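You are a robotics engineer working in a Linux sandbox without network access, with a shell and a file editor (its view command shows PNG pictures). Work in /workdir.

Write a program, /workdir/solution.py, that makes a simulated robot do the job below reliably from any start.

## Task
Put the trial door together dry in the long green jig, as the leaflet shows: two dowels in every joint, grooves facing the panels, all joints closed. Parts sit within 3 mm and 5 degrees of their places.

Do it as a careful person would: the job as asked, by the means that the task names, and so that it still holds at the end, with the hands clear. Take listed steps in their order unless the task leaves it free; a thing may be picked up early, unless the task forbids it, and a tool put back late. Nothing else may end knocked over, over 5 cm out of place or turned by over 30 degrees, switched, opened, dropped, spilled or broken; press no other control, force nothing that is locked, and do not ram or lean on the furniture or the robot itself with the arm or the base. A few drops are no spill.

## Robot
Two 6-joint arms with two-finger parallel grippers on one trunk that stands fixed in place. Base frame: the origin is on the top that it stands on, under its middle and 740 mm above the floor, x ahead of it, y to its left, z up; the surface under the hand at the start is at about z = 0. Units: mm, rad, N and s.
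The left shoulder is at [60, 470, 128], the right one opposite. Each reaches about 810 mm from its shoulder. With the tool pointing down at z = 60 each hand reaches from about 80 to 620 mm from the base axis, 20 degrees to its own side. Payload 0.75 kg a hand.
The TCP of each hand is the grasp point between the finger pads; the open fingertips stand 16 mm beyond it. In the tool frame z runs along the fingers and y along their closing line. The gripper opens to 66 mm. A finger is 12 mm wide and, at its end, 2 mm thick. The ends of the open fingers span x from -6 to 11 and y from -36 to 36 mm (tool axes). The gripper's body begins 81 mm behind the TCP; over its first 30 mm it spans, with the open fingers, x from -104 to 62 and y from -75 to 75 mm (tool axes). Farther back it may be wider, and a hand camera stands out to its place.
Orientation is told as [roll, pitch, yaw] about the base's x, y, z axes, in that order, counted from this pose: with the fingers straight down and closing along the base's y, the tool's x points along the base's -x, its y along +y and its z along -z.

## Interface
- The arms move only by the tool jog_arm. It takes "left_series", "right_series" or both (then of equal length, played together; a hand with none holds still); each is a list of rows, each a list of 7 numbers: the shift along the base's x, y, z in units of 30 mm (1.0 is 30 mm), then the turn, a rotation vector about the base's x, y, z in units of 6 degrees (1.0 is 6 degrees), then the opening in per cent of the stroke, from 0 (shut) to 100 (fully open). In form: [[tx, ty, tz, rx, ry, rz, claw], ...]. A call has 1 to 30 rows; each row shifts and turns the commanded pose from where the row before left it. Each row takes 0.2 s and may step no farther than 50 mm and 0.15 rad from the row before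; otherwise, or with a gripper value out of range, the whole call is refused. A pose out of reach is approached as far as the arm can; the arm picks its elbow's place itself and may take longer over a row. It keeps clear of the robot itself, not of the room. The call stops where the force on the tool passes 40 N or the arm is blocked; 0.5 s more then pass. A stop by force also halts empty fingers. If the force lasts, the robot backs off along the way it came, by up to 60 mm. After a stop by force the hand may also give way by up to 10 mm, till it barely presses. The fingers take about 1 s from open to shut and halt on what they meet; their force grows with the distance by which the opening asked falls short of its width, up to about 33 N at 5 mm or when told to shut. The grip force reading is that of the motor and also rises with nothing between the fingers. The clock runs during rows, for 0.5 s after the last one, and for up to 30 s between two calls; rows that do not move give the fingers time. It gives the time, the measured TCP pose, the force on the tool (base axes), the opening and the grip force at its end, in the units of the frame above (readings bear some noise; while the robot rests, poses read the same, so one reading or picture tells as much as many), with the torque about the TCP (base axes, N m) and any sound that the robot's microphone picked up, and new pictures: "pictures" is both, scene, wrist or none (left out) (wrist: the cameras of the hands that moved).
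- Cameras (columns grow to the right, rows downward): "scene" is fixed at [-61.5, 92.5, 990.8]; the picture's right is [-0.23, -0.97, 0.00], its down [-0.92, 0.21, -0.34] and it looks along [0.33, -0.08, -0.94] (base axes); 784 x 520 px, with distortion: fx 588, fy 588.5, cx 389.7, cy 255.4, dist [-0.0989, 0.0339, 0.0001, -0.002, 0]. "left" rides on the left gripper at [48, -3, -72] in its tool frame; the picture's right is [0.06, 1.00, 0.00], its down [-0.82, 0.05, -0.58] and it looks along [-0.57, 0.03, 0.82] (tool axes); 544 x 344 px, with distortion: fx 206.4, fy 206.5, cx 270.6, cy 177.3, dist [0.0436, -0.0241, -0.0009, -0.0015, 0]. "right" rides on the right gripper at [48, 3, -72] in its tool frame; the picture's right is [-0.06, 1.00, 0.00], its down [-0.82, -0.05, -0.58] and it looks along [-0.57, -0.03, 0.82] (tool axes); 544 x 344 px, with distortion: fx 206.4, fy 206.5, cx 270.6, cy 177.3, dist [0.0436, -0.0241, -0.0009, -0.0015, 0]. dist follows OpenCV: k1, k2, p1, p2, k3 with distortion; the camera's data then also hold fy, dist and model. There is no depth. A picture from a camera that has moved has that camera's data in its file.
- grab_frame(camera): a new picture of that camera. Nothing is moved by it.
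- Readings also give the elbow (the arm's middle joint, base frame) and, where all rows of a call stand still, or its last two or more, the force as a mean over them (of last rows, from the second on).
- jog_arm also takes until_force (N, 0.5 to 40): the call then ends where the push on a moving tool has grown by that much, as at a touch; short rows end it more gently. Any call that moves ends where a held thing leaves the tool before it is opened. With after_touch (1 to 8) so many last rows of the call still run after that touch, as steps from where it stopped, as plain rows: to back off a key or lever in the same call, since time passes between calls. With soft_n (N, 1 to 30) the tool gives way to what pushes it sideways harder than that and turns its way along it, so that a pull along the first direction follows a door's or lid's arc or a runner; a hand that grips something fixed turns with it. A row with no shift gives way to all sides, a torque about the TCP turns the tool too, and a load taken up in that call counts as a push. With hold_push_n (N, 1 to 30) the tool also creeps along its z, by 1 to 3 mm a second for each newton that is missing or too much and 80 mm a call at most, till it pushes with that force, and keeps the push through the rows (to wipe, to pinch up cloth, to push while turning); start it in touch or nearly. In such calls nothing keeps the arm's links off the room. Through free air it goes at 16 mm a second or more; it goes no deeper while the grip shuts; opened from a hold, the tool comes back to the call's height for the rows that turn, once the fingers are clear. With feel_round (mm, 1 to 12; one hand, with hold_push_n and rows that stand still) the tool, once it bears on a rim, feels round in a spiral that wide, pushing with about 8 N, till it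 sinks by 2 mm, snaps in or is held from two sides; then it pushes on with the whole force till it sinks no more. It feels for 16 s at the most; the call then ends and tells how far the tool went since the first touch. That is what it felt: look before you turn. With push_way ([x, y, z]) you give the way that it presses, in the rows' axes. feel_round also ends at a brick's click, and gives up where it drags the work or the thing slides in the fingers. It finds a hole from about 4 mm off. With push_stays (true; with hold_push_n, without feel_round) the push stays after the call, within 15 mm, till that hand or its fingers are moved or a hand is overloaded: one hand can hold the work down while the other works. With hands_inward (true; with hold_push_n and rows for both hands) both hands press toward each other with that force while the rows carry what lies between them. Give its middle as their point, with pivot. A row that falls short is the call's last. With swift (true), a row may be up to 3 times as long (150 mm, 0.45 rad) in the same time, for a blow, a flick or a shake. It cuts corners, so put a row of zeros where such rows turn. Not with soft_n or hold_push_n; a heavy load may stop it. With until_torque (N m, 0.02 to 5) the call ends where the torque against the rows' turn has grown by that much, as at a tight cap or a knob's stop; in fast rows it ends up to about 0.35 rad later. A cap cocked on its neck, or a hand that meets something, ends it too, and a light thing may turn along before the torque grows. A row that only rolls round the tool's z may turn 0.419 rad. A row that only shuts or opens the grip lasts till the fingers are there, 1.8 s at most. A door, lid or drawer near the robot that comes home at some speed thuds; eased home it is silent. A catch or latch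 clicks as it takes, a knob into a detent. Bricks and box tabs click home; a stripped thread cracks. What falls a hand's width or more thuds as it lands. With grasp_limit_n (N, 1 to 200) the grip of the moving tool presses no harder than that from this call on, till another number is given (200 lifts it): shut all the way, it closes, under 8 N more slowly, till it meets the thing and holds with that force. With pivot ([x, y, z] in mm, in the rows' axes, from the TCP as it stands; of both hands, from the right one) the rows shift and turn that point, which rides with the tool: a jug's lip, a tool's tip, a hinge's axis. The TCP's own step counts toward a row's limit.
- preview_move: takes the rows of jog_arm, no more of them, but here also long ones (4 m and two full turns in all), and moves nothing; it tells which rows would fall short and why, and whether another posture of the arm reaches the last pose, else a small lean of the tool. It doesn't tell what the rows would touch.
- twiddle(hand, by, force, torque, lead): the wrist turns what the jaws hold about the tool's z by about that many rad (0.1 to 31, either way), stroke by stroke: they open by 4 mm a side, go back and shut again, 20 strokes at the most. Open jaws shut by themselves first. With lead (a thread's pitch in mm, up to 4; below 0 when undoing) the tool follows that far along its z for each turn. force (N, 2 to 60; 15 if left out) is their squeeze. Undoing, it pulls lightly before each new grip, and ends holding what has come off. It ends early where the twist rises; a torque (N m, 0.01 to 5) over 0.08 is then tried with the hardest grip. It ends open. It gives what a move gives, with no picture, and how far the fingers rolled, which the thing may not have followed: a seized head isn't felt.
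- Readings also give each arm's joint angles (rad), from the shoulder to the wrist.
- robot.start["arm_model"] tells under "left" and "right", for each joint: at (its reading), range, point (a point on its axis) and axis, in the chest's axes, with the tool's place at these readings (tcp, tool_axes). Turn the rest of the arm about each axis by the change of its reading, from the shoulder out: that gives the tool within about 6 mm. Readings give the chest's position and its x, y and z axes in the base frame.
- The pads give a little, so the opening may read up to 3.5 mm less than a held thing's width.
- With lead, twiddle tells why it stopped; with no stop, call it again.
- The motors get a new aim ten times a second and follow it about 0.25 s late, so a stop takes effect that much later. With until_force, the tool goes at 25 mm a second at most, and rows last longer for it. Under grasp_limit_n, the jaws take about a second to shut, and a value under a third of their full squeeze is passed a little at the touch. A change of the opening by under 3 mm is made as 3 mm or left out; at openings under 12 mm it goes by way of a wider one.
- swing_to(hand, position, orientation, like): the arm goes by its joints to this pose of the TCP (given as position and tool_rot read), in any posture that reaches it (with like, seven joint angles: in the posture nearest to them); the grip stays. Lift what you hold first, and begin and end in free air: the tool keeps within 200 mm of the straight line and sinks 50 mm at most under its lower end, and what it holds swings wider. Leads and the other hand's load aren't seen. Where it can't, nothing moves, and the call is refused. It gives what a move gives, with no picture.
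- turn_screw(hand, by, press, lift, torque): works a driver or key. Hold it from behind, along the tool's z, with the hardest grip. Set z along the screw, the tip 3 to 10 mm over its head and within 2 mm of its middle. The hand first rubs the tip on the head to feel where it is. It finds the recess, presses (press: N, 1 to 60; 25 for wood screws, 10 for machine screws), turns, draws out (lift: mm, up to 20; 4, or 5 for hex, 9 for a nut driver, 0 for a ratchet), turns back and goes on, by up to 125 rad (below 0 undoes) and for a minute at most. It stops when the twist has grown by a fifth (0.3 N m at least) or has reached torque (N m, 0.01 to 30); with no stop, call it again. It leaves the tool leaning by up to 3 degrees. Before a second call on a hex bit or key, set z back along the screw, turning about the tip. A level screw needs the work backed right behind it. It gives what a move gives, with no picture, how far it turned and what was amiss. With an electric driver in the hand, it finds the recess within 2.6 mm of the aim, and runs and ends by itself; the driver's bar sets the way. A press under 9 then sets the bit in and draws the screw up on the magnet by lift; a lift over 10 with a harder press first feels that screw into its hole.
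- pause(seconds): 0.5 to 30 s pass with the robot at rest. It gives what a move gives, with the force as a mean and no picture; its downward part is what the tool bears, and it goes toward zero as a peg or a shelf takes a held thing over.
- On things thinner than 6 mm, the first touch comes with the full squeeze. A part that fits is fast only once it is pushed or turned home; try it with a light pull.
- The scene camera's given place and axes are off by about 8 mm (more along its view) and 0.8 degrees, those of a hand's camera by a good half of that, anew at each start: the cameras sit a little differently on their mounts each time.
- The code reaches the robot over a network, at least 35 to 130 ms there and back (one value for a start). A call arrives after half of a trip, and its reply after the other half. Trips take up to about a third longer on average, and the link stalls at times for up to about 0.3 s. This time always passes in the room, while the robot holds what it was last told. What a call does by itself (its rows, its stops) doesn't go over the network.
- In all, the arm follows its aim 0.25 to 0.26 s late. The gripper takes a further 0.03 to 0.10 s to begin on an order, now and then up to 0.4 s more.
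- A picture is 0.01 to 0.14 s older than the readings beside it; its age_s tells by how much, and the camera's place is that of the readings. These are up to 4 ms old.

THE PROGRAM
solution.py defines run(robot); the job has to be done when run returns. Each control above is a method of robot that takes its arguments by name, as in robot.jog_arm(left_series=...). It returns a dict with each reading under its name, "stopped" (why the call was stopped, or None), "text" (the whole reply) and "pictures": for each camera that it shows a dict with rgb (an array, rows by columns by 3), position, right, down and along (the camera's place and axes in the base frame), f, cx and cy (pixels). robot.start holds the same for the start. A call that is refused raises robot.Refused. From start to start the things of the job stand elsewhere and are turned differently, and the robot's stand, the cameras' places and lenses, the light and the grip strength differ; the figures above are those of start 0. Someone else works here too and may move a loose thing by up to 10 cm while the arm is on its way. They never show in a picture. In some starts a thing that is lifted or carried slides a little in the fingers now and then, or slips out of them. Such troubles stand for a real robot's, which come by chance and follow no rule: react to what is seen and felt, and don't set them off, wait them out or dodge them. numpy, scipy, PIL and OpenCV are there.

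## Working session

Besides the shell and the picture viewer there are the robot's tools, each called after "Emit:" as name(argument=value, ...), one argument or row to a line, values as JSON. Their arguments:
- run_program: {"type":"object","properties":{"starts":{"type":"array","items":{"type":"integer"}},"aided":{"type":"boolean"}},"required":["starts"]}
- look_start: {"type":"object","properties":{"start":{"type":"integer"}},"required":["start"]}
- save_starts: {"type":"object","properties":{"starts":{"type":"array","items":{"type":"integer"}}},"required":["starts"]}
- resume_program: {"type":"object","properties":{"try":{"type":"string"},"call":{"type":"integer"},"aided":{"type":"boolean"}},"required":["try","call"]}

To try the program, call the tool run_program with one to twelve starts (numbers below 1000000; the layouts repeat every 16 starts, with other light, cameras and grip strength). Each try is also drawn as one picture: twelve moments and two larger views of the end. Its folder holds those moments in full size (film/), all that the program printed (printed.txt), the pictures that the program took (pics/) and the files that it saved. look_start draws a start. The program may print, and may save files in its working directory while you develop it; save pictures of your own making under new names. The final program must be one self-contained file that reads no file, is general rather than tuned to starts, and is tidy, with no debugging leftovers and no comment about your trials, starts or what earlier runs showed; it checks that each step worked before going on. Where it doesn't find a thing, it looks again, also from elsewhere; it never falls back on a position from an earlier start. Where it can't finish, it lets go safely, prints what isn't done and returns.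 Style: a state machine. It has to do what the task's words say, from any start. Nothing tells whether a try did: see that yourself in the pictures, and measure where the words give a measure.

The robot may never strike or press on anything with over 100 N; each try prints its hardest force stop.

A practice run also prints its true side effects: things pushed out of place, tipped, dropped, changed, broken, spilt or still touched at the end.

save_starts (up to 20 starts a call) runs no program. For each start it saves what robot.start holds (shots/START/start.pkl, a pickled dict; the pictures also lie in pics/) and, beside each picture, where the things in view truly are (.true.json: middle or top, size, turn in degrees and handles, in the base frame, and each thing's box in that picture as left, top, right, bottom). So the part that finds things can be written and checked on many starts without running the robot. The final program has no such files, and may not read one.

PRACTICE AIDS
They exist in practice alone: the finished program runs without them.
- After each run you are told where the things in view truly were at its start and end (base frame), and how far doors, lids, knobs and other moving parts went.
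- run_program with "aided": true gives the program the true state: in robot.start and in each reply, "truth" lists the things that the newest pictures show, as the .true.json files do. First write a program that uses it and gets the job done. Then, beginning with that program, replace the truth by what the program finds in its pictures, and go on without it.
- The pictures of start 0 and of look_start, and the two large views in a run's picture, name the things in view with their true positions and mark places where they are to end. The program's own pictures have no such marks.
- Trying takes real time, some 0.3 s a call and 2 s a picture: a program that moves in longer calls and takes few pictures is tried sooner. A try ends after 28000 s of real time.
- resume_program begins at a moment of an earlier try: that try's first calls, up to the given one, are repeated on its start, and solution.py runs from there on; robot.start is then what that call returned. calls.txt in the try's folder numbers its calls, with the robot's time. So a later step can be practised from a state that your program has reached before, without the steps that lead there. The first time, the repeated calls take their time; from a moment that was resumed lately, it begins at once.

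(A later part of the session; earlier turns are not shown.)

Emit:
run_program(
  starts=[72,73,75,76,77,78,79,80,81,82,83,87],
)

```text
start 72: the program ran to its end; ended at 2492 s after 1007 calls; force stops 0; side effects: none; picture: runs/059_start72/film.png
truly, at the start (base frame, mm): 
truly, at the end (base frame, mm): white door stile middle [320.0, 49.0, 33.0], turned 90.0 degrees; white door stile middle [320.0, 49.0, 255.0], turned -90.0 degrees; white end rail middle [321.0, 201.0, 144.0], turned -90.0 degrees; white middle rail middle [321.0, 49.0, 144.0], turned 90.0 degrees; white end rail middle [320.0, -103.0, 144.0], turned 91.0 degrees; green door panel middle [321.0, 126.0, 144.0], turned 90.0 degrees; green door panel middle [320.0, -27.0, 144.0], turned -90.0 degrees; bored rail middle [355.0, -484.0, 26.0], turned -90.0 degrees; bored rail middle [296.0, -481.0, 26.0], turned -90.0 degrees; bored rail middle [414.0, -479.0, 26.0], turned -89.0 degrees; bored rail middle [237.0, -484.0, 26.0], turned -90.0 degrees; bored rail middle [473.0, -485.0, 26.0], turned -89.0 degrees; blue-taped backing block middle [492.0, -720.0, 21.0], turned 90.0 degrees; leaflet middle [649.0, -720.0, 133.0], turned -90.0 degrees
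The door is together.
state None top rail done 19

start 73: the program ran to its end; ended at 2554 s after 1060 calls; force stops 0; side effects: none; picture: runs/059_start73/film.png
truly, at the start (base frame, mm): 
truly, at the end (base frame, mm): white door stile middle [320.0, 0.0, 33.0], turned -90.0 degrees; white door stile middle [320.0, 0.0, 255.0], turned -90.0 degrees; white end rail middle [320.0, 152.0, 144.0], turned -90.0 degrees; white middle rail middle [320.0, 0.0, 144.0], turned 90.0 degrees; white end rail middle [321.0, -152.0, 144.0], turned 91.0 degrees; green door panel middle [320.0, 76.0, 144.0], turned 90.0 degrees; green door panel middle [320.0, -76.0, 144.0], turned 90.0 degrees; bored rail middle [355.0, -534.0, 26.0], turned -90.0 degrees; bored rail middle [296.0, -531.0, 26.0], turned -90.0 degrees; bored rail middle [414.0, -529.0, 26.0], turned -89.0 degrees; bored rail middle [237.0, -534.0, 26.0], turned -90.0 degrees; bored rail middle [473.0, -535.0, 26.0], turned -89.0 degrees; blue-taped backing block middle [492.0, -770.0, 21.0], turned 90.0 degrees; leaflet middle [649.0, -770.0, 133.0], turned -90.0 degrees
The door is together.
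state None top rail done 19

start 75: the program ran to its end; ended at 2377 s after 974 calls; force stops 0; side effects: none; picture: runs/059_start75/film.png
truly, at the start (base frame, mm): 
truly, at the end (base frame, mm): white door stile middle [320.0, 51.0, 33.0], turned -90.0 degrees; white door stile middle [320.0, 51.0, 255.0], turned -90.0 degrees; white end rail middle [321.0, 203.0, 144.0], turned -89.0 degrees; white middle rail middle [320.0, 51.0, 144.0], turned 89.0 degrees; white end rail middle [320.0, -101.0, 144.0], turned 91.0 degrees; green door panel middle [321.0, 126.0, 144.0], turned 90.0 degrees; green door panel middle [320.0, -24.0, 144.0], turned -90.0 degrees; bored rail middle [355.0, -484.0, 26.0], turned -90.0 degrees; bored rail middle [296.0, -481.0, 26.0], turned -90.0 degrees; bored rail middle [414.0, -479.0, 26.0], turned -89.0 degrees; bored rail middle [237.0, -484.0, 26.0], turned -90.0 degrees; bored rail middle [473.0, -485.0, 26.0], turned -89.0 degrees; blue-taped backing block middle [492.0, -720.0, 21.0], turned 90.0 degrees; leaflet middle [649.0, -720.0, 133.0], turned -90.0 degrees
The door is together.
state None top rail done 19

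start 76: the program ran to its end; ended at 2492 s after 997 calls; force stops 0; side effects: none; picture: runs/059_start76/film.png
truly, at the start (base frame, mm): 
truly, at the end (base frame, mm): white door stile middle [320.0, 49.0, 33.0], turned -90.0 degrees; white door stile middle [320.0, 49.0, 255.0], turned -90.0 degrees; white end rail middle [320.0, 201.0, 144.0], turned -90.0 degrees; white middle rail middle [320.0, 50.0, 144.0], turned 90.0 degrees; white end rail middle [320.0, -103.0, 144.0], turned 90.0 degrees; green door panel middle [320.0, 125.0, 144.0], turned 90.0 degrees; green door panel middle [320.0, -26.0, 144.0], turned -90.0 degrees; bored rail middle [355.0, -484.0, 26.0], turned -90.0 degrees; bored rail middle [296.0, -481.0, 26.0], turned -90.0 degrees; bored rail middle [414.0, -479.0, 26.0], turned -89.0 degrees; bored rail middle [237.0, -484.0, 26.0], turned -90.0 degrees; bored rail middle [473.0, -485.0, 26.0], turned -89.0 degrees; blue-taped backing block middle [492.0, -720.0, 21.0], turned 90.0 degrees; leaflet middle [649.0, -720.0, 133.0], turned -90.0 degrees
The door is together.
state None top rail done 19

start 77: the program ran to its end; ended at 2346 s after 927 calls; force stops 0; side effects: none; picture: runs/059_start77/film.png
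truly, at the start (base frame, mm): 
truly, at the end (base frame, mm): white door stile middle [320.0, -1.0, 33.0], turned -90.0 degrees; white door stile middle [321.0, -1.0, 255.0], turned -90.0 degrees; white end rail middle [320.0, 151.0, 144.0], turned -91.0 degrees; white middle rail middle [320.0, -1.0, 144.0], turned 90.0 degrees; white end rail middle [321.0, -153.0, 144.0], turned 91.0 degrees; green door panel middle [320.0, 76.0, 144.0], turned 90.0 degrees; green door panel middle [320.0, -77.0, 144.0], turned 90.0 degrees; bored rail middle [355.0, -534.0, 26.0], turned -90.0 degrees; bored rail middle [296.0, -531.0, 26.0], turned -90.0 degrees; bored rail middle [414.0, -529.0, 26.0], turned -89.0 degrees; bored rail middle [237.0, -534.0, 26.0], turned -90.0 degrees; bored rail middle [473.0, -535.0, 26.0], turned -89.0 degrees; blue-taped backing block middle [492.0, -770.0, 21.0], turned 90.0 degrees; leaflet middle [649.0, -770.0, 133.0], turned -90.0 degrees
The door is together.
state None top rail done 19

start 78: the program ran to its end; ended at 2309 s after 937 calls; force stops 0; side effects: none; picture: runs/059_start78/film.png
truly, at the start (base frame, mm): 
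truly, at the end (base frame, mm): white door stile middle [320.0, 51.0, 33.0], turned 90.0 degrees; white door stile middle [321.0, 52.0, 255.0], turned -90.0 degrees; white end rail middle [320.0, 203.0, 144.0], turned -90.0 degrees; white middle rail middle [321.0, 52.0, 144.0], turned 90.0 degrees; white end rail middle [321.0, -101.0, 144.0], turned 90.0 degrees; green door panel middle [320.0, 128.0, 144.0], turned 90.0 degrees; green door panel middle [321.0, -24.0, 144.0], turned -90.0 degrees; bored rail middle [355.0, -484.0, 26.0], turned -90.0 degrees; bored rail middle [296.0, -481.0, 26.0], turned -90.0 degrees; bored rail middle [414.0, -479.0, 26.0], turned -89.0 degrees; bored rail middle [237.0, -484.0, 26.0], turned -90.0 degrees; bored rail middle [473.0, -485.0, 26.0], turned -89.0 degrees; blue-taped backing block middle [492.0, -720.0, 21.0], turned 90.0 degrees; leaflet middle [649.0, -720.0, 133.0], turned -90.0 degrees
The door is together.
state None top rail done 19

start 79: the program ran to its end; ended at 2446 s after 1010 calls; force stops 0; side effects: none; picture: runs/059_start79/film.png
truly, at the start (base frame, mm): 
truly, at the end (base frame, mm): white door stile middle [320.0, 0.0, 33.0], turned -90.0 degrees; white door stile middle [320.0, 1.0, 255.0], turned -90.0 degrees; white end rail middle [320.0, 152.0, 144.0], turned -90.0 degrees; white middle rail middle [320.0, 0.0, 144.0], turned 90.0 degrees; white end rail middle [320.0, -152.0, 144.0], turned 90.0 degrees; green door panel middle [320.0, 75.0, 144.0], turned 90.0 degrees; green door panel middle [320.0, -77.0, 144.0], turned 90.0 degrees; bored rail middle [355.0, -534.0, 26.0], turned -90.0 degrees; bored rail middle [296.0, -531.0, 26.0],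 turned -90.0 degrees; bored rail middle [414.0, -529.0, 26.0], turned -89.0 degrees; bored rail middle [237.0, -534.0, 26.0], turned -90.0 degrees; bored rail middle [473.0, -535.0, 26.0], turned -89.0 degrees; blue-taped backing block middle [492.0, -770.0, 21.0], turned 90.0 degrees; leaflet middle [649.0, -770.0, 133.0], turned -90.0 degrees
The door is together.
state None top rail done 19

start 80: the program ran to its end; ended at 2570 s after 1092 calls; force stops 0; side effects: none; picture: runs/059_start80/film.png
truly, at the start (base frame, mm): 
truly, at the end (base frame, mm): white door stile middle [320.0, 0.0, 33.0], turned -90.0 degrees; white door stile middle [322.0, 1.0, 255.0], turned -90.0 degrees; white end rail middle [321.0, 152.0, 144.0], turned -91.0 degrees; white middle rail middle [321.0, 0.0, 144.0], turned 90.0 degrees; white end rail middle [321.0, -151.0, 144.0], turned 90.0 degrees; green door panel middle [321.0, 76.0, 144.0], turned 90.0 degrees; green door panel middle [321.0, -76.0, 144.0], turned 90.0 degrees; bored rail middle [355.0, -534.0, 26.0], turned -90.0 degrees; bored rail middle [296.0, -531.0, 26.0], turned -90.0 degrees; bored rail middle [414.0, -529.0, 26.0], turned -89.0 degrees; bored rail middle [237.0, -534.0, 26.0], turned -90.0 degrees; bored rail middle [473.0, -535.0, 26.0], turned -89.0 degrees; blue-taped backing block middle [492.0, -770.0, 21.0], turned 90.0 degrees; leaflet middle [649.0, -770.0, 133.0], turned -90.0 degrees
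The door is together.
state None top rail done 19

start 81: the program ran to its end; ended at 2760 s after 1124 calls; force stops 0; side effects: none; picture: runs/059_start81/film.png
truly, at the start (base frame, mm): 
truly, at the end (base frame, mm): white door stile middle [320.0, 50.0, 33.0], turned 90.0 degrees; white door stile middle [320.0, 50.0, 255.0], turned -90.0 degrees; white end rail middle [320.0, 202.0, 144.0], turned -90.0 degrees; white middle rail middle [321.0, 50.0, 144.0], turned 90.0 degrees; white end rail middle [321.0, -102.0, 144.0], turned 90.0 degrees; green door panel middle [320.0, 127.0, 144.0], turned 90.0 degrees; green door panel middle [321.0, -25.0, 144.0], turned -90.0 degrees; bored rail middle [355.0, -484.0, 26.0], turned -90.0 degrees; bored rail middle [296.0, -481.0, 26.0], turned -90.0 degrees; bored rail middle [414.0, -479.0, 26.0], turned -89.0 degrees; bored rail middle [237.0, -484.0, 26.0], turned -90.0 degrees; bored rail middle [473.0, -485.0, 26.0], turned -89.0 degrees; blue-taped backing block middle [492.0, -720.0, 21.0], turned 90.0 degrees; leaflet middle [649.0, -720.0, 133.0], turned -90.0 degrees
The door is together.
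state None top rail done 19

start 82: the program ran to its end; ended at 2465 s after 1027 calls; force stops 0; side effects: none; picture: runs/059_start82/film.png
truly, at the start (base frame, mm): 
truly, at the end (base frame, mm): white door stile middle [320.0, -1.0, 33.0], turned -90.0 degrees; white door stile middle [320.0, -1.0, 255.0], turned -90.0 degrees; white end rail middle [320.0, 151.0, 144.0], turned -90.0 degrees; white middle rail middle [320.0, -1.0, 144.0], turned 90.0 degrees; white end rail middle [320.0, -153.0, 144.0], turned 90.0 degrees; green door panel middle [320.0, 74.0, 144.0], turned 90.0 degrees; green door panel middle [320.0, -77.0, 144.0], turned 90.0 degrees; bored rail middle [355.0, -534.0, 26.0], turned -90.0 degrees; bored rail middle [414.0, -529.0, 26.0], turned -89.0 degrees; bored rail middle [296.0, -531.0, 26.0], turned -90.0 degrees; bored rail middle [473.0, -535.0, 26.0], turned -89.0 degrees; bored rail middle [237.0, -534.0, 26.0], turned -90.0 degrees; blue-taped backing block middle [492.0, -770.0, 21.0], turned 90.0 degrees; leaflet middle [649.0, -770.0, 133.0], turned -90.0 degrees
The door is together.
state None top rail done 19

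start 83: the program ran to its end; ended at 2489 s after 1029 calls; force stops 0; side effects: none; picture: runs/059_start83/film.png
truly, at the start (base frame, mm): 
truly, at the end (base frame, mm): white door stile middle [320.0, -1.0, 33.0], turned -90.0 degrees; white door stile middle [320.0, -1.0, 255.0], turned -90.0 degrees; white end rail middle [320.0, 151.0, 144.0], turned -90.0 degrees; white middle rail middle [320.0, -1.0, 144.0], turned 90.0 degrees; white end rail middle [320.0, -153.0, 144.0], turned 91.0 degrees; green door panel middle [320.0, 75.0, 144.0], turned 90.0 degrees; green door panel middle [320.0, -76.0, 144.0], turned 90.0 degrees; bored rail middle [355.0, -534.0, 26.0], turned -90.0 degrees; bored rail middle [296.0, -531.0, 26.0], turned -90.0 degrees; bored rail middle [414.0, -529.0, 26.0], turned -89.0 degrees; bored rail middle [237.0, -534.0, 26.0], turned -90.0 degrees; bored rail middle [473.0, -535.0, 26.0], turned -89.0 degrees; blue-taped backing block middle [492.0, -770.0, 21.0], turned 90.0 degrees; leaflet middle [649.0, -770.0, 133.0], turned -90.0 degrees
The door is together.
state None top rail done 19

start 87: the program ran to its end; ended at 2979 s after 1217 calls; force stops 1, the hardest at 40 N; side effects: none; picture: runs/059_start87/film.png
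truly, at the start (base frame, mm): 
truly, at the end (base frame, mm): white door stile middle [320.0, 101.0, 33.0], turned 90.0 degrees; white door stile middle [320.0, 100.0, 255.0], turned -90.0 degrees; white end rail middle [320.0, 252.0, 144.0], turned -90.0 degrees; white middle rail middle [320.0, 100.0, 144.0], turned 90.0 degrees; white end rail middle [320.0, -51.0, 144.0], turned 90.0 degrees; green door panel middle [320.0, 176.0, 144.0], turned 90.0 degrees; green door panel middle [320.0, 25.0, 144.0], turned -90.0 degrees; bored rail middle [355.0, -434.0, 26.0], turned -90.0 degrees; bored rail middle [296.0, -431.0, 26.0], turned -90.0 degrees; bored rail middle [414.0, -429.0, 26.0], turned -89.0 degrees; bored rail middle [237.0, -434.0, 26.0], turned -90.0 degrees; bored rail middle [473.0, -435.0, 26.0], turned -89.0 degrees; blue-taped backing block middle [492.0, -670.0, 21.0], turned 90.0 degrees; leaflet middle [649.0, -670.0, 133.0], turned -90.0 degrees
The door is together.
state None top rail done 19
```

```bash
cd /workdir && cp -r src /tmp/src_059 && for r in runs/059_*; do echo "== $r $(grep -h '] real' $r/log.txt)"; grep -h 'TROUBLE\|STOP\|REFUSED' $r/log.txt | sed 's/^\[[0-9]*\] //' | sort | uniq -c | sort -rn | cut -c1-140; done
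```

```text
== runs/059_start72 [1007] real 3092.2559740543365
      1 TROUBLE hoist a move was cut short
      1 STOP stopped in row 4 (right hand): the held thing left the tool; the commanded pose is now the measured one
== runs/059_start73 [1060] real 3193.1574075222015
      2 TROUBLE lower the part does not enter
== runs/059_start75 [974] real 3021.1850533485413
== runs/059_start76 [997] real 3015.6207497119904
      2 TROUBLE lower the part does not enter
== runs/059_start77 [927] real 2979.6285796165466
== runs/059_start78 [937] real 2917.2316570281982
== runs/059_start79 [1010] real 2993.328266620636
      1 TROUBLE lower the part does not enter
== runs/059_start80 [1090] real 3396.6242945194244
      2   RELAX REFUSED
      1 TROUBLE lower the part does not enter
== runs/059_start81 [1124] real 3514.8419337272644
      1 TROUBLE lower the part does not enter
== runs/059_start82 [1027] real 3148.526139974594
      1 TROUBLE lower the part does not enter
== runs/059_start83 [1029] real 3065.8101851940155
      1 TROUBLE zip the panel does not find the groove
== runs/059_start87 [1217] real 4587.977961540222
      2 TROUBLE press the part does not go home
      1 STOP stopped in row 21 (right hand): the force on the tool passed its limit at 40 N (the readings are from after the stop); the comm
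```

View /workdir/runs/059_start87/film.png

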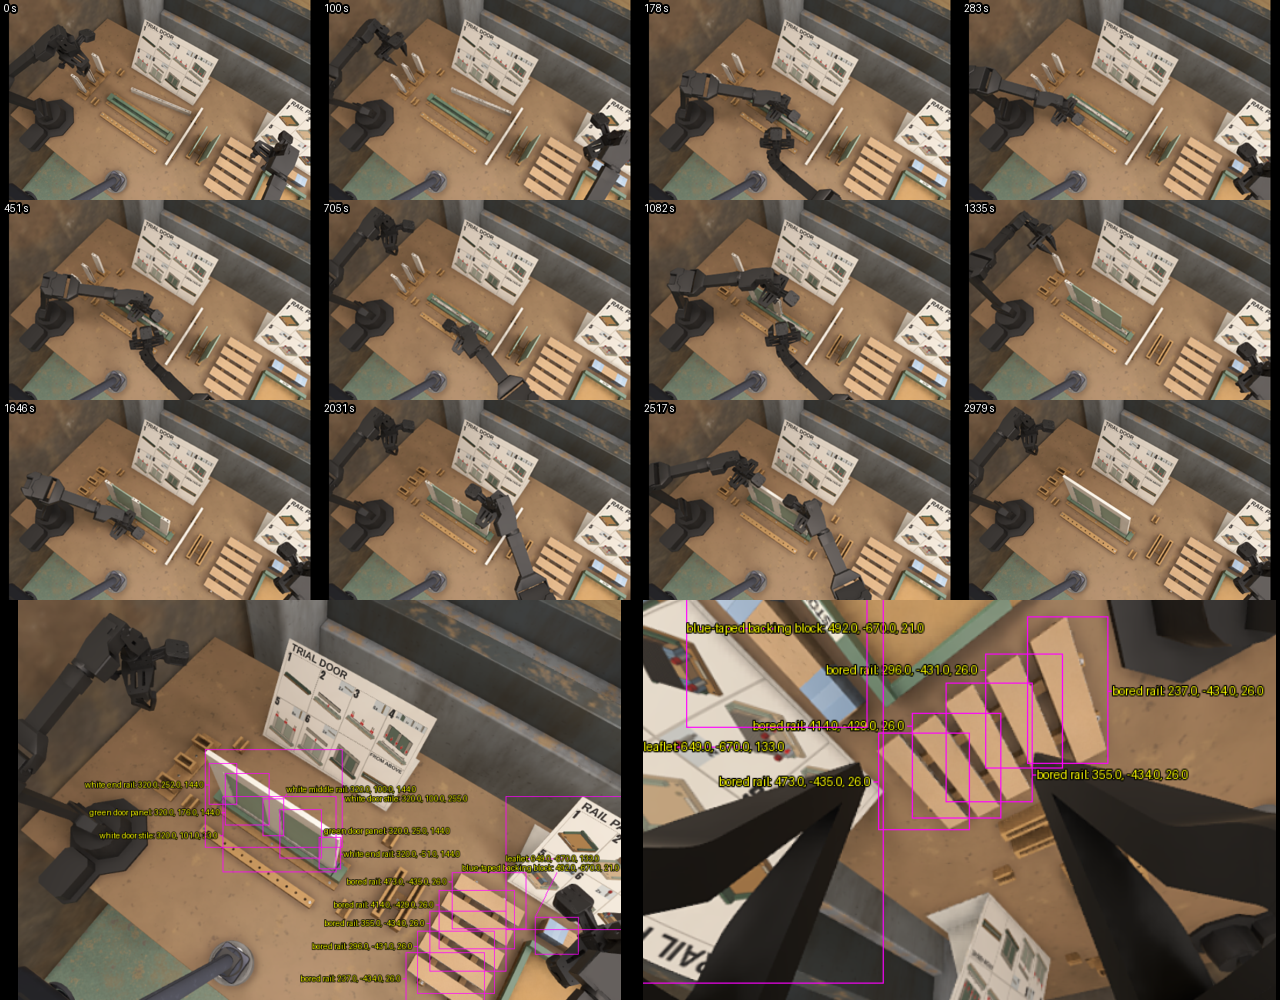

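```bash
cd /workdir && grep -n 'TROUBLE\|STOP' runs/059_start87/log.txt | cut -c1-100; grep -n 'CHECKPOINT choose top' runs/059_start87/log.txt; dev/lr 059_start87 930 1300 150 | grep -v '] look \[' | head -150
```

```text
1206:[1040] TROUBLE press the part does not go home
1282:[1154] TROUBLE press the part does not go home
1311:[1192] STOP stopped in row 21 (right hand): the force on the tool passed its limit at 40 N (the
1328:[1214] CHECKPOINT choose top rail t=2963
[930] wider 42.0 5 0.71
[930] wider 118.0 5 0.71
[930] wider 118.0 25 0.79
[930] look door 0.75
[930] RESULT top rail [-0.83 -0.41 9.83 0.9 0.42 0.08] 0.75 -3.8
[930] ## press top rail t=2357
[934] wider 42.0 5 0.77
[940] touch both (array([ 1.44, -1.91, 1.46]), array([ 5.85, -5.94, 4.95])) (array([0.11, 0.06, 1.8 ]), array([ 5.83, 10.75, 5.36]))
[943] press 10 [0. 1.6] l [ 2.04 -0.86 12.56] [ 2. -1. 10.] r [ 1.18 -1.01 8.39] [-1. -2. 7.]
[946] press 14 [0. 1.6] l [ 0.73 -0.25 12.22] [ 2. -1. 12.] r [ 1.5 -0.73 8.28] [ 1. 0. 15.]
[949] press 18 [0. 2.] l [ 0.3 -0.14 11.78] [ 1. -0. 15.] r [ 1.01 -0.97 7.92] [-4. -9. 10.]
[952] press 21 [0. 2.4] l [ 0.31 -0.15 11.32] [ 1. 0. 18.] r [ 0.35 -0.72 7.42] [-3. -7. 13.]
[955] press 24 [0. 2.8] l [ 0.16 0. 10.33] [ 2. -1. 20.] r [ 1.25 -0.8 7.16] [ 1. -3. 21.]
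[958] press 27 [0. 1.6] l [-0.21 0.25 9.86] [-1. 0. 21.] r [ 0.78 -0.73 6.92] [ 1. -1. 25.]
[961] press 28 [0. 2.] l [0.43 0.25 9.35] [ 4. -2. 28.] r [ 1.41 -0.93 6.16] [ 0. -3. 24.]
[964] press 28 [0. 1.6] l [-0.39 0.38 9.65] [ 0. 0. 24.] r [ 1.31 -0.63 5.73] [-3. -8. 22.]
[967] press 28 [0. 2.] l [-1.66 0.75 10.08] [-2. 0. 26.] r [ 1.47 -0.12 4.67] [ 0. -4. 20.]
[970] press 28 [0. 1.6] l [-0.88 0.97 9.44] [-0. 1. 22.] r [1.68 0.02 3.61] [ 1. -3. 21.]
[973] press 28 [0. 1.6] l [-0.15 0.08 9.34] [ 0. 0. 21.] r [ 1.45 -0.46 1.45] [-2. -7. 18.]
[976] press 28 [0. 1.6] l [-0.92 0.19 10.3 ] [ 0. -1. 36.] r [1.33 0.07 1.24] [ -5. -10. 15.]
[979] press 28 [0. 2.] l [-0.04 -0.15 9.55] [ 0. 1. 21.] r [ 1.43 -0.14 1.35] [ 0. -3. 21.]
[982] press 28 [0. 1.6] l [-0.29 0.09 9.58] [ 0. 0. 22.] r [1.6 0.27 1.41] [ 1. -3. 22.]
[985] press 28 [0. 2.] l [ 0.77 -0.09 8.64] [ 4. -3. 28.] r [1.86 0.03 1.08] [ 1. -2. 23.]
[988] press 28 [0. 1.6] l [-1.12 -0.2 9.3 ] [ 2. -2. 24.] r [ 1.27 -0.01 1.26] [-2. -6. 20.]
[991] press 28 [0. 2.] l [0.11 0.41 9.17] [ 1. -1. 24.] r [1.78 0.33 1.3 ] [ 3. 1. 28.]
[994] press 28 [0. 2.4] l [-0.47 0.36 9.27] [-0. 1. 22.] r [1.73 0.22 1.34] [ 2. -2. 23.]
[997] press 28 [0. 2.8] l [-0.36 0.01 9.25] [-0. -1. 22.] r [ 0.78 -0.34 1.16] [-1. -5. 18.]
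[1000] press 28 [0. 3.2] l [-0.42 0.64 9.33] [ 0. -1. 21.] r [1.2 0.22 1.43] [-2. -5. 19.]
[1003] press 28 [0. 3.6] l [-0. 0.33 9.35] [ 2. -1. 21.] r [ 1.06 -0.17 1.39] [ -4. -10. 16.]
[1006] press 28 [0. 3.6] l [0.5 0.03 8.58] [ 0. 1. 24.] r [ 2.05 -0.26 1.23] [-1. -5. 20.]
[1009] press 28 [0. 1.6] l [0.25 0.35 9.11] [ 1. 0. 23.] r [2.31 0.03 1.16] [-3. -8. 22.]
[1012] press 28 [0. 2.] l [0.14 0.38 8.82] [ 1. 1. 24.] r [2.15 0.12 1.27] [-1. -6. 21.]
[1015] press 28 [0. 2.4] l [0.97 0.64 9.14] [ 1. 1. 24.] r [2.97 0.28 1.19] [ 3. -0. 28.]
[1018] press 28 [0. 2.8] l [0.25 0.08 8.89] [ 2. -1. 24.] r [ 2.51 -0.16 1.23] [-2. -6. 19.]
[1021] press 28 [0. 3.2] l [-0.29 0.46 8.5 ] [ 1. -1. 27.] r [2.47 0.12 1.23] [-5. -9. 17.]
[1024] press 28 [0. 3.6] l [-0.27 0.55 8.78] [ 1. 0. 25.] r [2.17 0.18 1.27] [-4. -9. 17.]
[1027] press 28 [0. 3.6] l [0.57 0.13 8.74] [ 2. 0. 25.] r [2.42 0.04 1.32] [-3. -8. 18.]
[1030] press 28 [0. 3.6] l [0.75 0.39 8.71] [ 2. 1. 27.] r [ 3.57 -0.04 1.22] [-3. -8. 19.]
[1034] left at [0.4 0.34 9.13] 12.6
[1036] left at [2.2 0.31 1.63] 12.9
[1040] TROUBLE press the part does not go home
[1040] ## revisit top rail t=2593
[1040] ## check top rail t=2593
[1040] watch right 180 45 72 12
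[1041] watch left 180 33 72 12
[1044] look door 0.78
[1044] RESULT top rail [-1.65 -1.58 4.39 1.58 -0.25 -0.23] 0.78 -4.1
[1044] ## press top rail t=2602
[1054] touch both (array([0.38, 0.24, 2.33]), array([ 1.67, -1.72, 11.15])) (array([ 0.82, -0.94, 2.06]), array([ 2.22, 3.52, -0.94]))
[1057] press 10 [0. 1.6] l [ 0.82 0.15 11.05] [ 1. -3. 9.] r [0.3 0.12 2.15] [-3. -5. 1.]
[1060] press 14 [0. 2.] l [ 0.32 0.26 10.3 ] [ 2. -2. 13.] r [-0.06 0.91 1.88] [-2. -3. 8.]
[1063] press 18 [0. 1.6] l [0.1 0.67 9.95] [ 1. -0. 15.] r [1.45 1.32 1.76] [ 3. 3. 17.]
[1066] press 21 [0. 2.] l [0.21 0.45 9.78] [ 2. -2. 21.] r [1.13 0.82 1.97] [ 1. -0. 13.]
[1069] press 24 [0. 2.4] l [-0.26 0.53 9.58] [ 1. -3. 22.] r [0.15 0.84 1.71] [-3. -6. 13.]
[1072] press 27 [0. 2.8] l [-0.5 0.4 9.42] [ 0. -2. 22.] r [0.74 0.69 1.33] [ 1. -0. 23.]
[1075] press 30 [0. 3.2] l [-0.27 0.51 9.09] [ 0. -2. 27.] r [0.19 0.62 1.66] [ 0. -1. 20.]
[1078] press 31 [0. 3.6] l [0.21 0.15 8.79] [ 1. -2. 27.] r [-0.22 0.16 1.57] [-1. -3. 20.]
[1081] press 31 [0. 3.6] l [-0.23 -0.01 8.67] [ 3. -4. 31.] r [-0.61 0.05 1.26] [-4. -7. 18.]
[1084] press 31 [0. 3.6] l [-0.68 0.23 8.5 ] [ 1. -2. 26.] r [0.54 0.35 1.46] [-1. -2. 21.]
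[1087] press 31 [0. 3.6] l [-0.36 0.33 8.44] [ 0. -1. 27.] r [0.68 0.36 1.45] [-5. -8. 18.]
[1090] press 31 [0. 3.6] l [-0.08 0.36 8.22] [ 1. -1. 29.] r [0.94 0.18 1.51] [-3. -5. 21.]
[1093] press 31 [0. 3.6] l [-0.43 0.86 8.33] [ 1. -1. 27.] r [1.34 0.39 1.26] [-2. -3. 23.]
[1096] press 31 [0. 3.6] l [-0.33 1.06 8.5 ] [-0. 0. 26.] r [1.79 0.16 1.4 ] [-2. -4. 23.]
[1099] press 31 [0. 3.6] l [0.05 1.04 8.37] [ 2. -1. 29.] r [1.37 0.02 1.52] [-4. -8. 17.]
[1102] press 31 [0. 3.6] l [0.18 1.04 8.1 ] [ 0. 2. 27.] r [ 1.8 -0.23 1.33] [-0. -3. 21.]
[1105] press 31 [0. 3.6] l [0.49 1.09 8.23] [ 1. 3. 31.] r [2.86 0.19 1.31] [ 2. -1. 28.]
[1108] press 31 [0. 3.6] l [-0.06 0.96 7.98] [ 0. 3. 28.] r [2.55 0.19 1.33] [ 0. -2. 25.]
[1111] press 31 [0. 3.6] l [-0.28 1.09 8.01] [ 0. 2. 27.] r [2.5 0.17 1.48] [-1. -3. 23.]
[1114] press 31 [0. 3.6] l [-0.26 1.01 7.89] [ 3. 0. 30.] r [2.55 0.02 1.47] [-2. -8. 19.]
[1117] press 31 [0. 3.6] l [-0.27 1.43 7.58] [ 0. 3. 27.] r [2.93 0.58 1.28] [-1. -4. 27.]
[1120] press 31 [0. 3.6] l [0.15 1.35 7.6 ] [ 2. 1. 31.] r [2.95 0.69 1.42] [ 2. -1. 28.]
[1123] press 31 [0. 3.6] l [0.38 1.58 7.85] [ 3. 1. 35.] r [3.05 0.64 1.46] [-0. -4. 24.]
[1126] press 31 [0. 3.6] l [-0.4 1.25 7.53] [ 3. 1. 31.] r [2.99 0.51 1.58] [ 0. -3. 24.]
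[1129] press 31 [0. 3.6] l [-0.16 1.52 7.29] [ 1. 2. 29.] r [3.4 0.68 1.51] [ 1. -2. 26.]
[1132] press 31 [0. 3.6] l [-0.94 1.4 7.15] [-0. 2. 30.] r [3.47 0.55 1.55] [-2. -6. 23.]
[1135] press 31 [0. 3.6] l [-0.62 1.21 5.98] [ 2. 0. 28.] r [3.11 0.37 1.48] [-3. -8. 19.]
[1138] press 31 [0. 1.6] l [-0.13 1.56 5.87] [ 0. 2. 28.] r [2.8 0.67 1.46] [-2. -5. 24.]
[1141] press 31 [0. 2.] l [-0.26 1.69 5.73] [ 1. 2. 27.] r [3.55 0.71 1.4 ] [-1. -2. 28.]
[1144] press 31 [0. 2.4] l [-0.58 1.87 5.45] [ 1. 2. 29.] r [3.1 0.94 1.4 ] [ -5. -10. 20.]
[1148] left at [-0.39 1.9 6.17] 13.4
[1150] left at [2.69 1.24 1.98] 13.6
[1154] TROUBLE press the part does not go home
[1154] ## revisit top rail t=2838
[1154] ## check top rail t=2838
[1154] watch right 180 45 72 12
[1155] watch left 180 33 72 12
[1158] wider 346.0 5 0.75
[1158] look door 0.75
[1158] RESULT top rail [-1.79 -2.09 4.1 1.8 -0.46 0.09] 0.75 -4.3
[1158] ## press top rail t=2848
[1168] touch both (array([0.94, 0.32, 0.92]), array([ 2.9 , -2.14, 12.52])) (array([0.06, 0.57, 2.99]), array([ 6.55, 10.52, 4.77]))
[1171] press 10 [0. 1.6] l [ 1.03 -0.99 9.88] [ 4. -4. 14.] r [-0.21 0.23 2.05] [-1. -2. 3.]
[1174] press 14 [0. 2.] l [ 0.09 -0.82 9.23] [ 5. -6. 21.] r [-0.24 0.45 1.93] [-1. -2. 5.]
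[1177] press 18 [0. 2.4] l [0.75 0.14 8.12] [ 3. -4. 21.] r [0.65 1.44 1.62] [ 4. 5. 18.]
[1180] press 21 [0. 1.6] l [-1.06 -0.26 7. ] [ 2. -4. 22.] r [-0.37 0.99 1.46] [ 1. 3. 17.]
[1183] press 24 [0. 1.6] l [-0.85 -0.32 5.49] [ 2. -5. 22.] r [-0.56 0.47 1.74] [-2. -2. 17.]
[1186] press 27 [0. 1.6] l [-0.46 -0.22 5.05] [ 2. -5. 27.] r [-0.16 0.83 1.36] [ 0. 1. 23.]
[1189] press 30 [0. 2.] l [-0.57 0.56 1.96] [-0. -2. 25.] r [0.03 1.22 1.24] [ 2. 5. 31.]
[1192] STOP stopped in row 21 (right hand): the force on the tool passed its limit at 40 N (the readings are from after the stop); the commanded pose 
[1194] press 30 [0. 1.6] l [0.49 0.62 1.65] [-0. 1. 2.] r [-0.11 1.48 1.85] [-0. -0. -1.]
[1197] press 27 [0. 1.6] l [-0.13 0.09 1.14] [-0. -2. 25.] r [-0.73 0.27 1.37] [ 0. 4. 28.]
[1200] press 27 [0. 1.6] l [-0.2 -0. 1.17] [-0. -2. 24.] r [-0.22 0.14 1.35] [ 3. 7. 34.]
[1204] left at [-0.42 -0.16 1.57] 13.4
[1206] left at [-0.78 0.11 1.78] 12.6
[1210] ## check top rail t=2953
[1210] watch right 180 45 72 12
[1211] watch left 180 33 72 12
[1214] wider 118.0 5 0.71
[1214] look door 0.8
[1214] RESULT top rail [-1.2 -0.81 -0.8 0.09 -0.58 -0.05] 0.8 -4.2
[1214] ## choose top rail t=2963
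[1214] ## retire top rail t=2963
[1217] ## report top rail t=2979
[1217] real 4587.977961540222
```

```bash
cd /workdir && n=$(grep 'STOP' runs/059_start72/log.txt | head -1 | sed 's/^\[\([0-9]*\)\].*/\1/'); dev/lr 059_start72 $((n-6)) $((n+30)) 150 | grep -v '] look \[' | head -50; grep -B3 -A2 'REFUSED' runs/059_start80/log.txt | cut -c1-150
```

```text
[365] look part 0.97
[365] ## grasp left panel t=903
[368] width 4.2 33.4
[368] ## hoist left panel t=908
[370] STOP stopped in row 4 (right hand): the held thing left the tool; the commanded pose is now the measured one
[372] TROUBLE hoist a move was cut short
[372] ## let_go left panel t=914
[374] ## search left panel t=918
[387] fit [ 5. 118. 189.] [ 352.3 -268.1 6.6] [ 0.05 1.77 89.75] 90
[387] ## choose left panel t=946
[387] grip right 28 0 45 28.7 59
[387] grip right 28 0 48 28.2 64
[387] grip right 28 0 51 27.9 68
[387] ## reach left panel t=946
[390] look part 0.97
[390] ## grasp left panel t=964
[392] width 4.2 32.9
[392] ## hoist left panel t=968
[395] look load 0.86
[395] held 55 [-0.1 -0.56 -0.15 -0.19 -0. -0.28]
[395] ## carry left panel t=972
[398] watch left 180 70 72 12
[219]   lower [ 0.19  1.13 12.64  0.66  0.08 -0.12] [-5.33 10.12  0.31]
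[220]   lower () [ 0.06  0.97 10.88  0.78  0.18 -0.12] [-2.15  3.38  7.53]
[220] CHECKPOINT push dowel under the muntin t=511
[221]   RELAX REFUSED
[222] CHECKPOINT release dowel under the muntin t=514
[224] CHECKPOINT press dowel under the muntin t=517
--
[230]   press 14 [0.8 1.1] l [ 1.2  -0.57  2.94] [ 0.  0. 11.]
[231]   press 18 [0.8 1.1] l [ 0.85 -2.12  1.06] [ 0.  0. 20.]
[232]   press 18 [0.8 1.1] l [ 0.81 -2.24  1.02] [-1.  2. 22.]
[233]   RELAX REFUSED
[234]   left at [ 1.31 -2.2   1.43] 0.0
[236] CHECKPOINT check dowel under the muntin t=556
```

```bash
cd /workdir && sed -n 95,162p src/b_shapes.py; dev/lr 059_start87 868 931 190 | grep -v '] look \[' | tail -75
```

```text
                near, far = slabs(np.array([bottom * Z, top * Z]), rows)
                flat, off = rays[rows, :2], eye[:2] - (0, y)
                a, b = (flat**2).sum(1) + 1e-12, flat @ off
                root = np.sqrt(np.maximum(b * b - a * (off @ off - radius**2), 0))
                near[:, :2], far[:, :2] = ((-b - root) / a)[:, None], ((-b + root) / a)[:, None]
                enter(near, far, colour)
        return depth, paint, face


def rail_shape(groove_up):
    half, floor = RAIL_LONG / 2, RAIL_HIGH - GROOVE_DEEP
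    cheeks = [box(WHITE, (3 * s, 6 * s), half, (0, RAIL_HIGH)) for s in (1, -1)]
    if not groove_up:
        return Shape(WHITE, cheeks + [box(WHITE, 3, half, (GROOVE_DEEP, RAIL_HIGH))])
    return Shape(WHITE, cheeks + [box(GREY, 3, half, (0, floor))],
                 [hole(y + dy, floor) for y in JOINTS for dy in HOLES])


def upright_shape(grooves):
    """A muntin has two grooves; a stile has one, on its +y side."""
    half = WIDE / 2
    core = (-half + GROOVE_DEEP * (grooves == 2), half - GROOVE_DEEP)
    cheeks = [box(WHITE, (3 * s, 6 * s), half, (0, UPRIGHT_LONG)) for s in (1, -1)]
    return Shape(WHITE, cheeks + [box(WHITE, 3, core, (0, UPRIGHT_LONG))],
                 [hole(y, UPRIGHT_LONG) for y in HOLES])


JIG = Shape(GREEN, [box(GREEN, 20.2, 200.2, (JIG_PLATE, JIG_TOP)), box(WOOD, 39.5, 200.2, (0, JIG_PLATE))]
            + [box(VAGUE, x, y, (JIG_TOP, JIG_TOP + 0.1))
               for x, y in ((8.3, 175), (20, (174, 177.5)), (20, (-174, -177.5)))])
RACK = Shape(WOOD, [box(WOOD, 12, 175.5, (0, RACK_TOP))])
FULL_RACK = Shape(WOOD, RACK.boxes, [(RACK_PITCH * (i - 5.5), RACK_TOP, RACK_FLOOR + DOWEL_LONG - 0.7, DOWEL_THICK / 2,
                                      BEECH) for i in range(12)])
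LOWER_RAIL, UPPER_RAIL = rail_shape(True), rail_shape(False)
STILE, MUNTIN = UPRIGHTS = upright_shape(1), upright_shape(2)
ANY_UPRIGHT = Shape(WHITE, [box(WHITE, THICK / 2, WIDE / 2, (0, UPRIGHT_LONG))], STILE.pegs)
PANEL = Shape(SAGE, [box(SAGE, PANEL_THICK / 2, PANEL_WIDE / 2, (0, PANEL_HIGH))])
DOWEL = Shape(BEECH, pegs=[(0, 0.7, DOWEL_LONG - 0.7, DOWEL_THICK / 2, BEECH)])

# The outline of the finger on the +y side as its camera sees it, from the pad's plane, in tool axes.
FINGER = np.array([(15.5, 14.6, -20), (8.2, 0.7, 16), (8.2, 0, 16), (-2, 0, 16), (-13.2, 3.1, -20)])
FINGERTIP, PALM = np.array([(3.0, 0, 16), (10, 0, -75)])
PALM_RIBS = np.array([(12.6, 0, -73), (-12.6, 0, -73)])  # the palm is open between them


def finger_outline(sign, opening):
    return (FINGER + Y * opening / 2) * (1, sign, 1)


# Rows of balls (centre and radius) that cover a finger and the rest of the hand, in tool axes.
FINGER_BALLS = np.vstack([np.linspace(*row) for row in (
    ((1, 1.5, 13.5, 3), (-12, 13, -45, 11), 10), ((5, 1.5, 13.5, 3), (14, 13, -45, 11), 10),
    ((1, 9, -25, 8), (1, 14, -70, 13), 4), ((-12, 14, -65, 13), (14, 14, -65, 13), 2))])
HAND_BALLS = np.vstack([np.linspace(*row) for row in (
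    ((-10, -65, -92, 13), (-10, 65, -92, 13), 9), ((10, -65, -92, 13), (10, 65, -92, 13), 9),
    ((53, 0, -81, 15), (25, 0, -100, 12), 3), ((-30, 0, -125, 34), (-80, 0, -128, 34), 3),
    ((0, 0, -125, 38), (0, 0, -HAND, 38), 4))])


def arm_balls(hand, q, opening):
    """Balls in the base frame that cover an arm."""
    tool, middle = forward(hand, q)[0], elbow(hand, q)
    finger = FINGER_BALLS + (0, opening / 2, 0, 0)
    balls = np.vstack([finger, finger * (1, -1, 1, 1), HAND_BALLS])
    balls[:, :3] = apply(tool, balls[:, :3])
    return np.vstack([balls, np.linspace(balls[-1], (*middle, 42), 9),
                      np.linspace((*middle, 50), (*shoulder(hand), 60), 6)])

[870] over right 12.6 [ 0.14 0.51 21.6 ] [0.92 1.39 3.08]
[873] touch right 12.6 13.4 [-0.38 -0.16 20.98]
[874] press 10 [0.8 1.1] r [ 0.59 0.76 15.13] [-2. -4. 5.]
[875] press 10 [0.8 1.1] r [ 0.54 1.36 11.55] [ 2. 3. 13.]
[876] press 14 [0.8 1.1] r [-0.12 -0.04 5.87] [-2. -4. 9.]
[877] press 14 [0.8 1.1] r [ 0.21 -0.34 2.12] [-1. -2. 11.]
[878] press 18 [0.8 1.1] r [ 0.38 -0.4 -0.23] [-1. -4. 18.]
[879] press 18 [0.8 1.1] r [-0.05 -0.17 -0.17] [-4. -9. 13.]
[881] left at [-0.79 0.06 0.12] 13.4
[884] ## check dowel in the right stile t=2254
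[886] look door 0.7
[886] RESULT dowel in the right stile [ 0.19 -0.32 0.36 0.5 0.3 -0. ] 0.7 -0.5
[886] ## choose dowel in the right stile t=2254
[886] grip right 20 0 42 13.0 37
[886] grip right 20 5 42 12.5 40
[886] grip right 20 9 42 12.5 42
[886] grip right 20 15 42 9.8 45
[886] ## reach top rail t=2254
[890] wider 346.0 25 0.98
[890] look part 0.98
[890] ## grasp top rail t=2270
[894] width 11.4 22.3
[894] ## hoist top rail t=2278
[897] look load 0.79
[897] tops [array([0., 0., 0.]), array([0., 0., 0.]), array([0., 0., 0.])]
[897] held 85 [ 0.05 -0.8 0.17 -1.06 0.14 0.09]
[897] ## carry top rail t=2282
[900] watch left 180 33 72 12
[903] wider 118.0 5 0.77
[903] wider 42.0 25 0.76
[903] look load 0.79
[903] tops [array([-1.13, -0.72, 0.02]), array([-0.6 , -0.06, -0.01]), array([ 1.66, 0.08, -0.03])]
[903] watch left 150 57 48 34
[906] wider 42.0 5 0.75
[906] look load 0.73
[906] tops [array([-0.12, -1. , 0.18]), array([-0.12, -0.05, 0.04]), array([ 0.24, 0.06, -0.03])]
[906] held [-0.02 -2.07 0.41 -1.22 0.2 0.23]
[906] ## poise top rail t=2306
[907] nudge [ 1.36 -0.87 -0.89 -0.39 0.08 -0.26]
[908] nudge [-0.05 -0.18 -0.51 -0.13 0.21 0.1 ]
[910] look load 0.78
[910] tops [array([ 0.05, -1.07, 0.24]), array([-0.13, -0.04, 0.06]), array([-0.61, 0.05, -0.04])]
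[910] align [-0.17 -0.56 -0.8 -0.18 0.26 0.06]
[911] nudge [ 0.27 0.05 0.78 -0.06 0.16 0.12]
[913] wider 346.0 25 0.87
[913] look load 0.87
[913] tops [array([ 0.12, -1.1 , 0.27]), array([-0.12, -0.02, 0.06]), array([-0.75, 0.06, -0.04])]
[913] align [ 0.56 -0.51 0.73 -0.3 -0.11 -0.17]
[914] nudge [-0.19 -0.1 0.27 -0.46 -0.37 -0.15]
[916] look load 0.85
[916] tops [array([ 0.2 , -1.14, 0.29]), array([-0.06, -0.01, 0.07]), array([-0.78, 0.07, -0.03])]
[916] align [-0.35 -0.04 0.4 -0.42 -0.49 -0.1 ]
[916] ## lower top rail t=2318
[917] lower [ 0.57 0.55 12.45 -0.37 -0.5 -0.05] [-4.4 -7.01 -1.93]
[918] lower () [ 1.53 0.69 11.89 -0.2 -0.35 -0.16] [-0.92 -2.41 6.96]
[918] ## push top rail t=2324
[919] pushed [-1.56 0.16 9.9 -0.16 0.23 0.1 ] [-1.51 0.27 9.93] [-1.97 -2.01 5.09]
[920] pushed [-0.69 0.48 9.88 0.1 0.1 -0.08] [-0.73 0.48 9.85] [ 2.18 3.47 12.4 ]
[923] wider 42.0 25 0.71
[923] look load 0.78
[923] tops [array([-0.56, -1.15, 0.28]), array([-0.29, 0.01, 0.09]), array([-0.89, 0.07, -0.03])]
[923] seen [-0.71 0.95 10.47 0.8 0.1 0.02]
[923] ## release top rail t=2337
[925] ## check top rail t=2342
[925] watch right 180 45 72 12
[927] watch left 180 33 72 12
[930] wider 42.0 5 0.71
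[930] wider 118.0 5 0.71
[930] wider 118.0 25 0.79
[930] look door 0.75
[930] RESULT top rail [-0.83 -0.41 9.83 0.9 0.42 0.08] 0.75 -3.8
[930] ## press top rail t=2357
```

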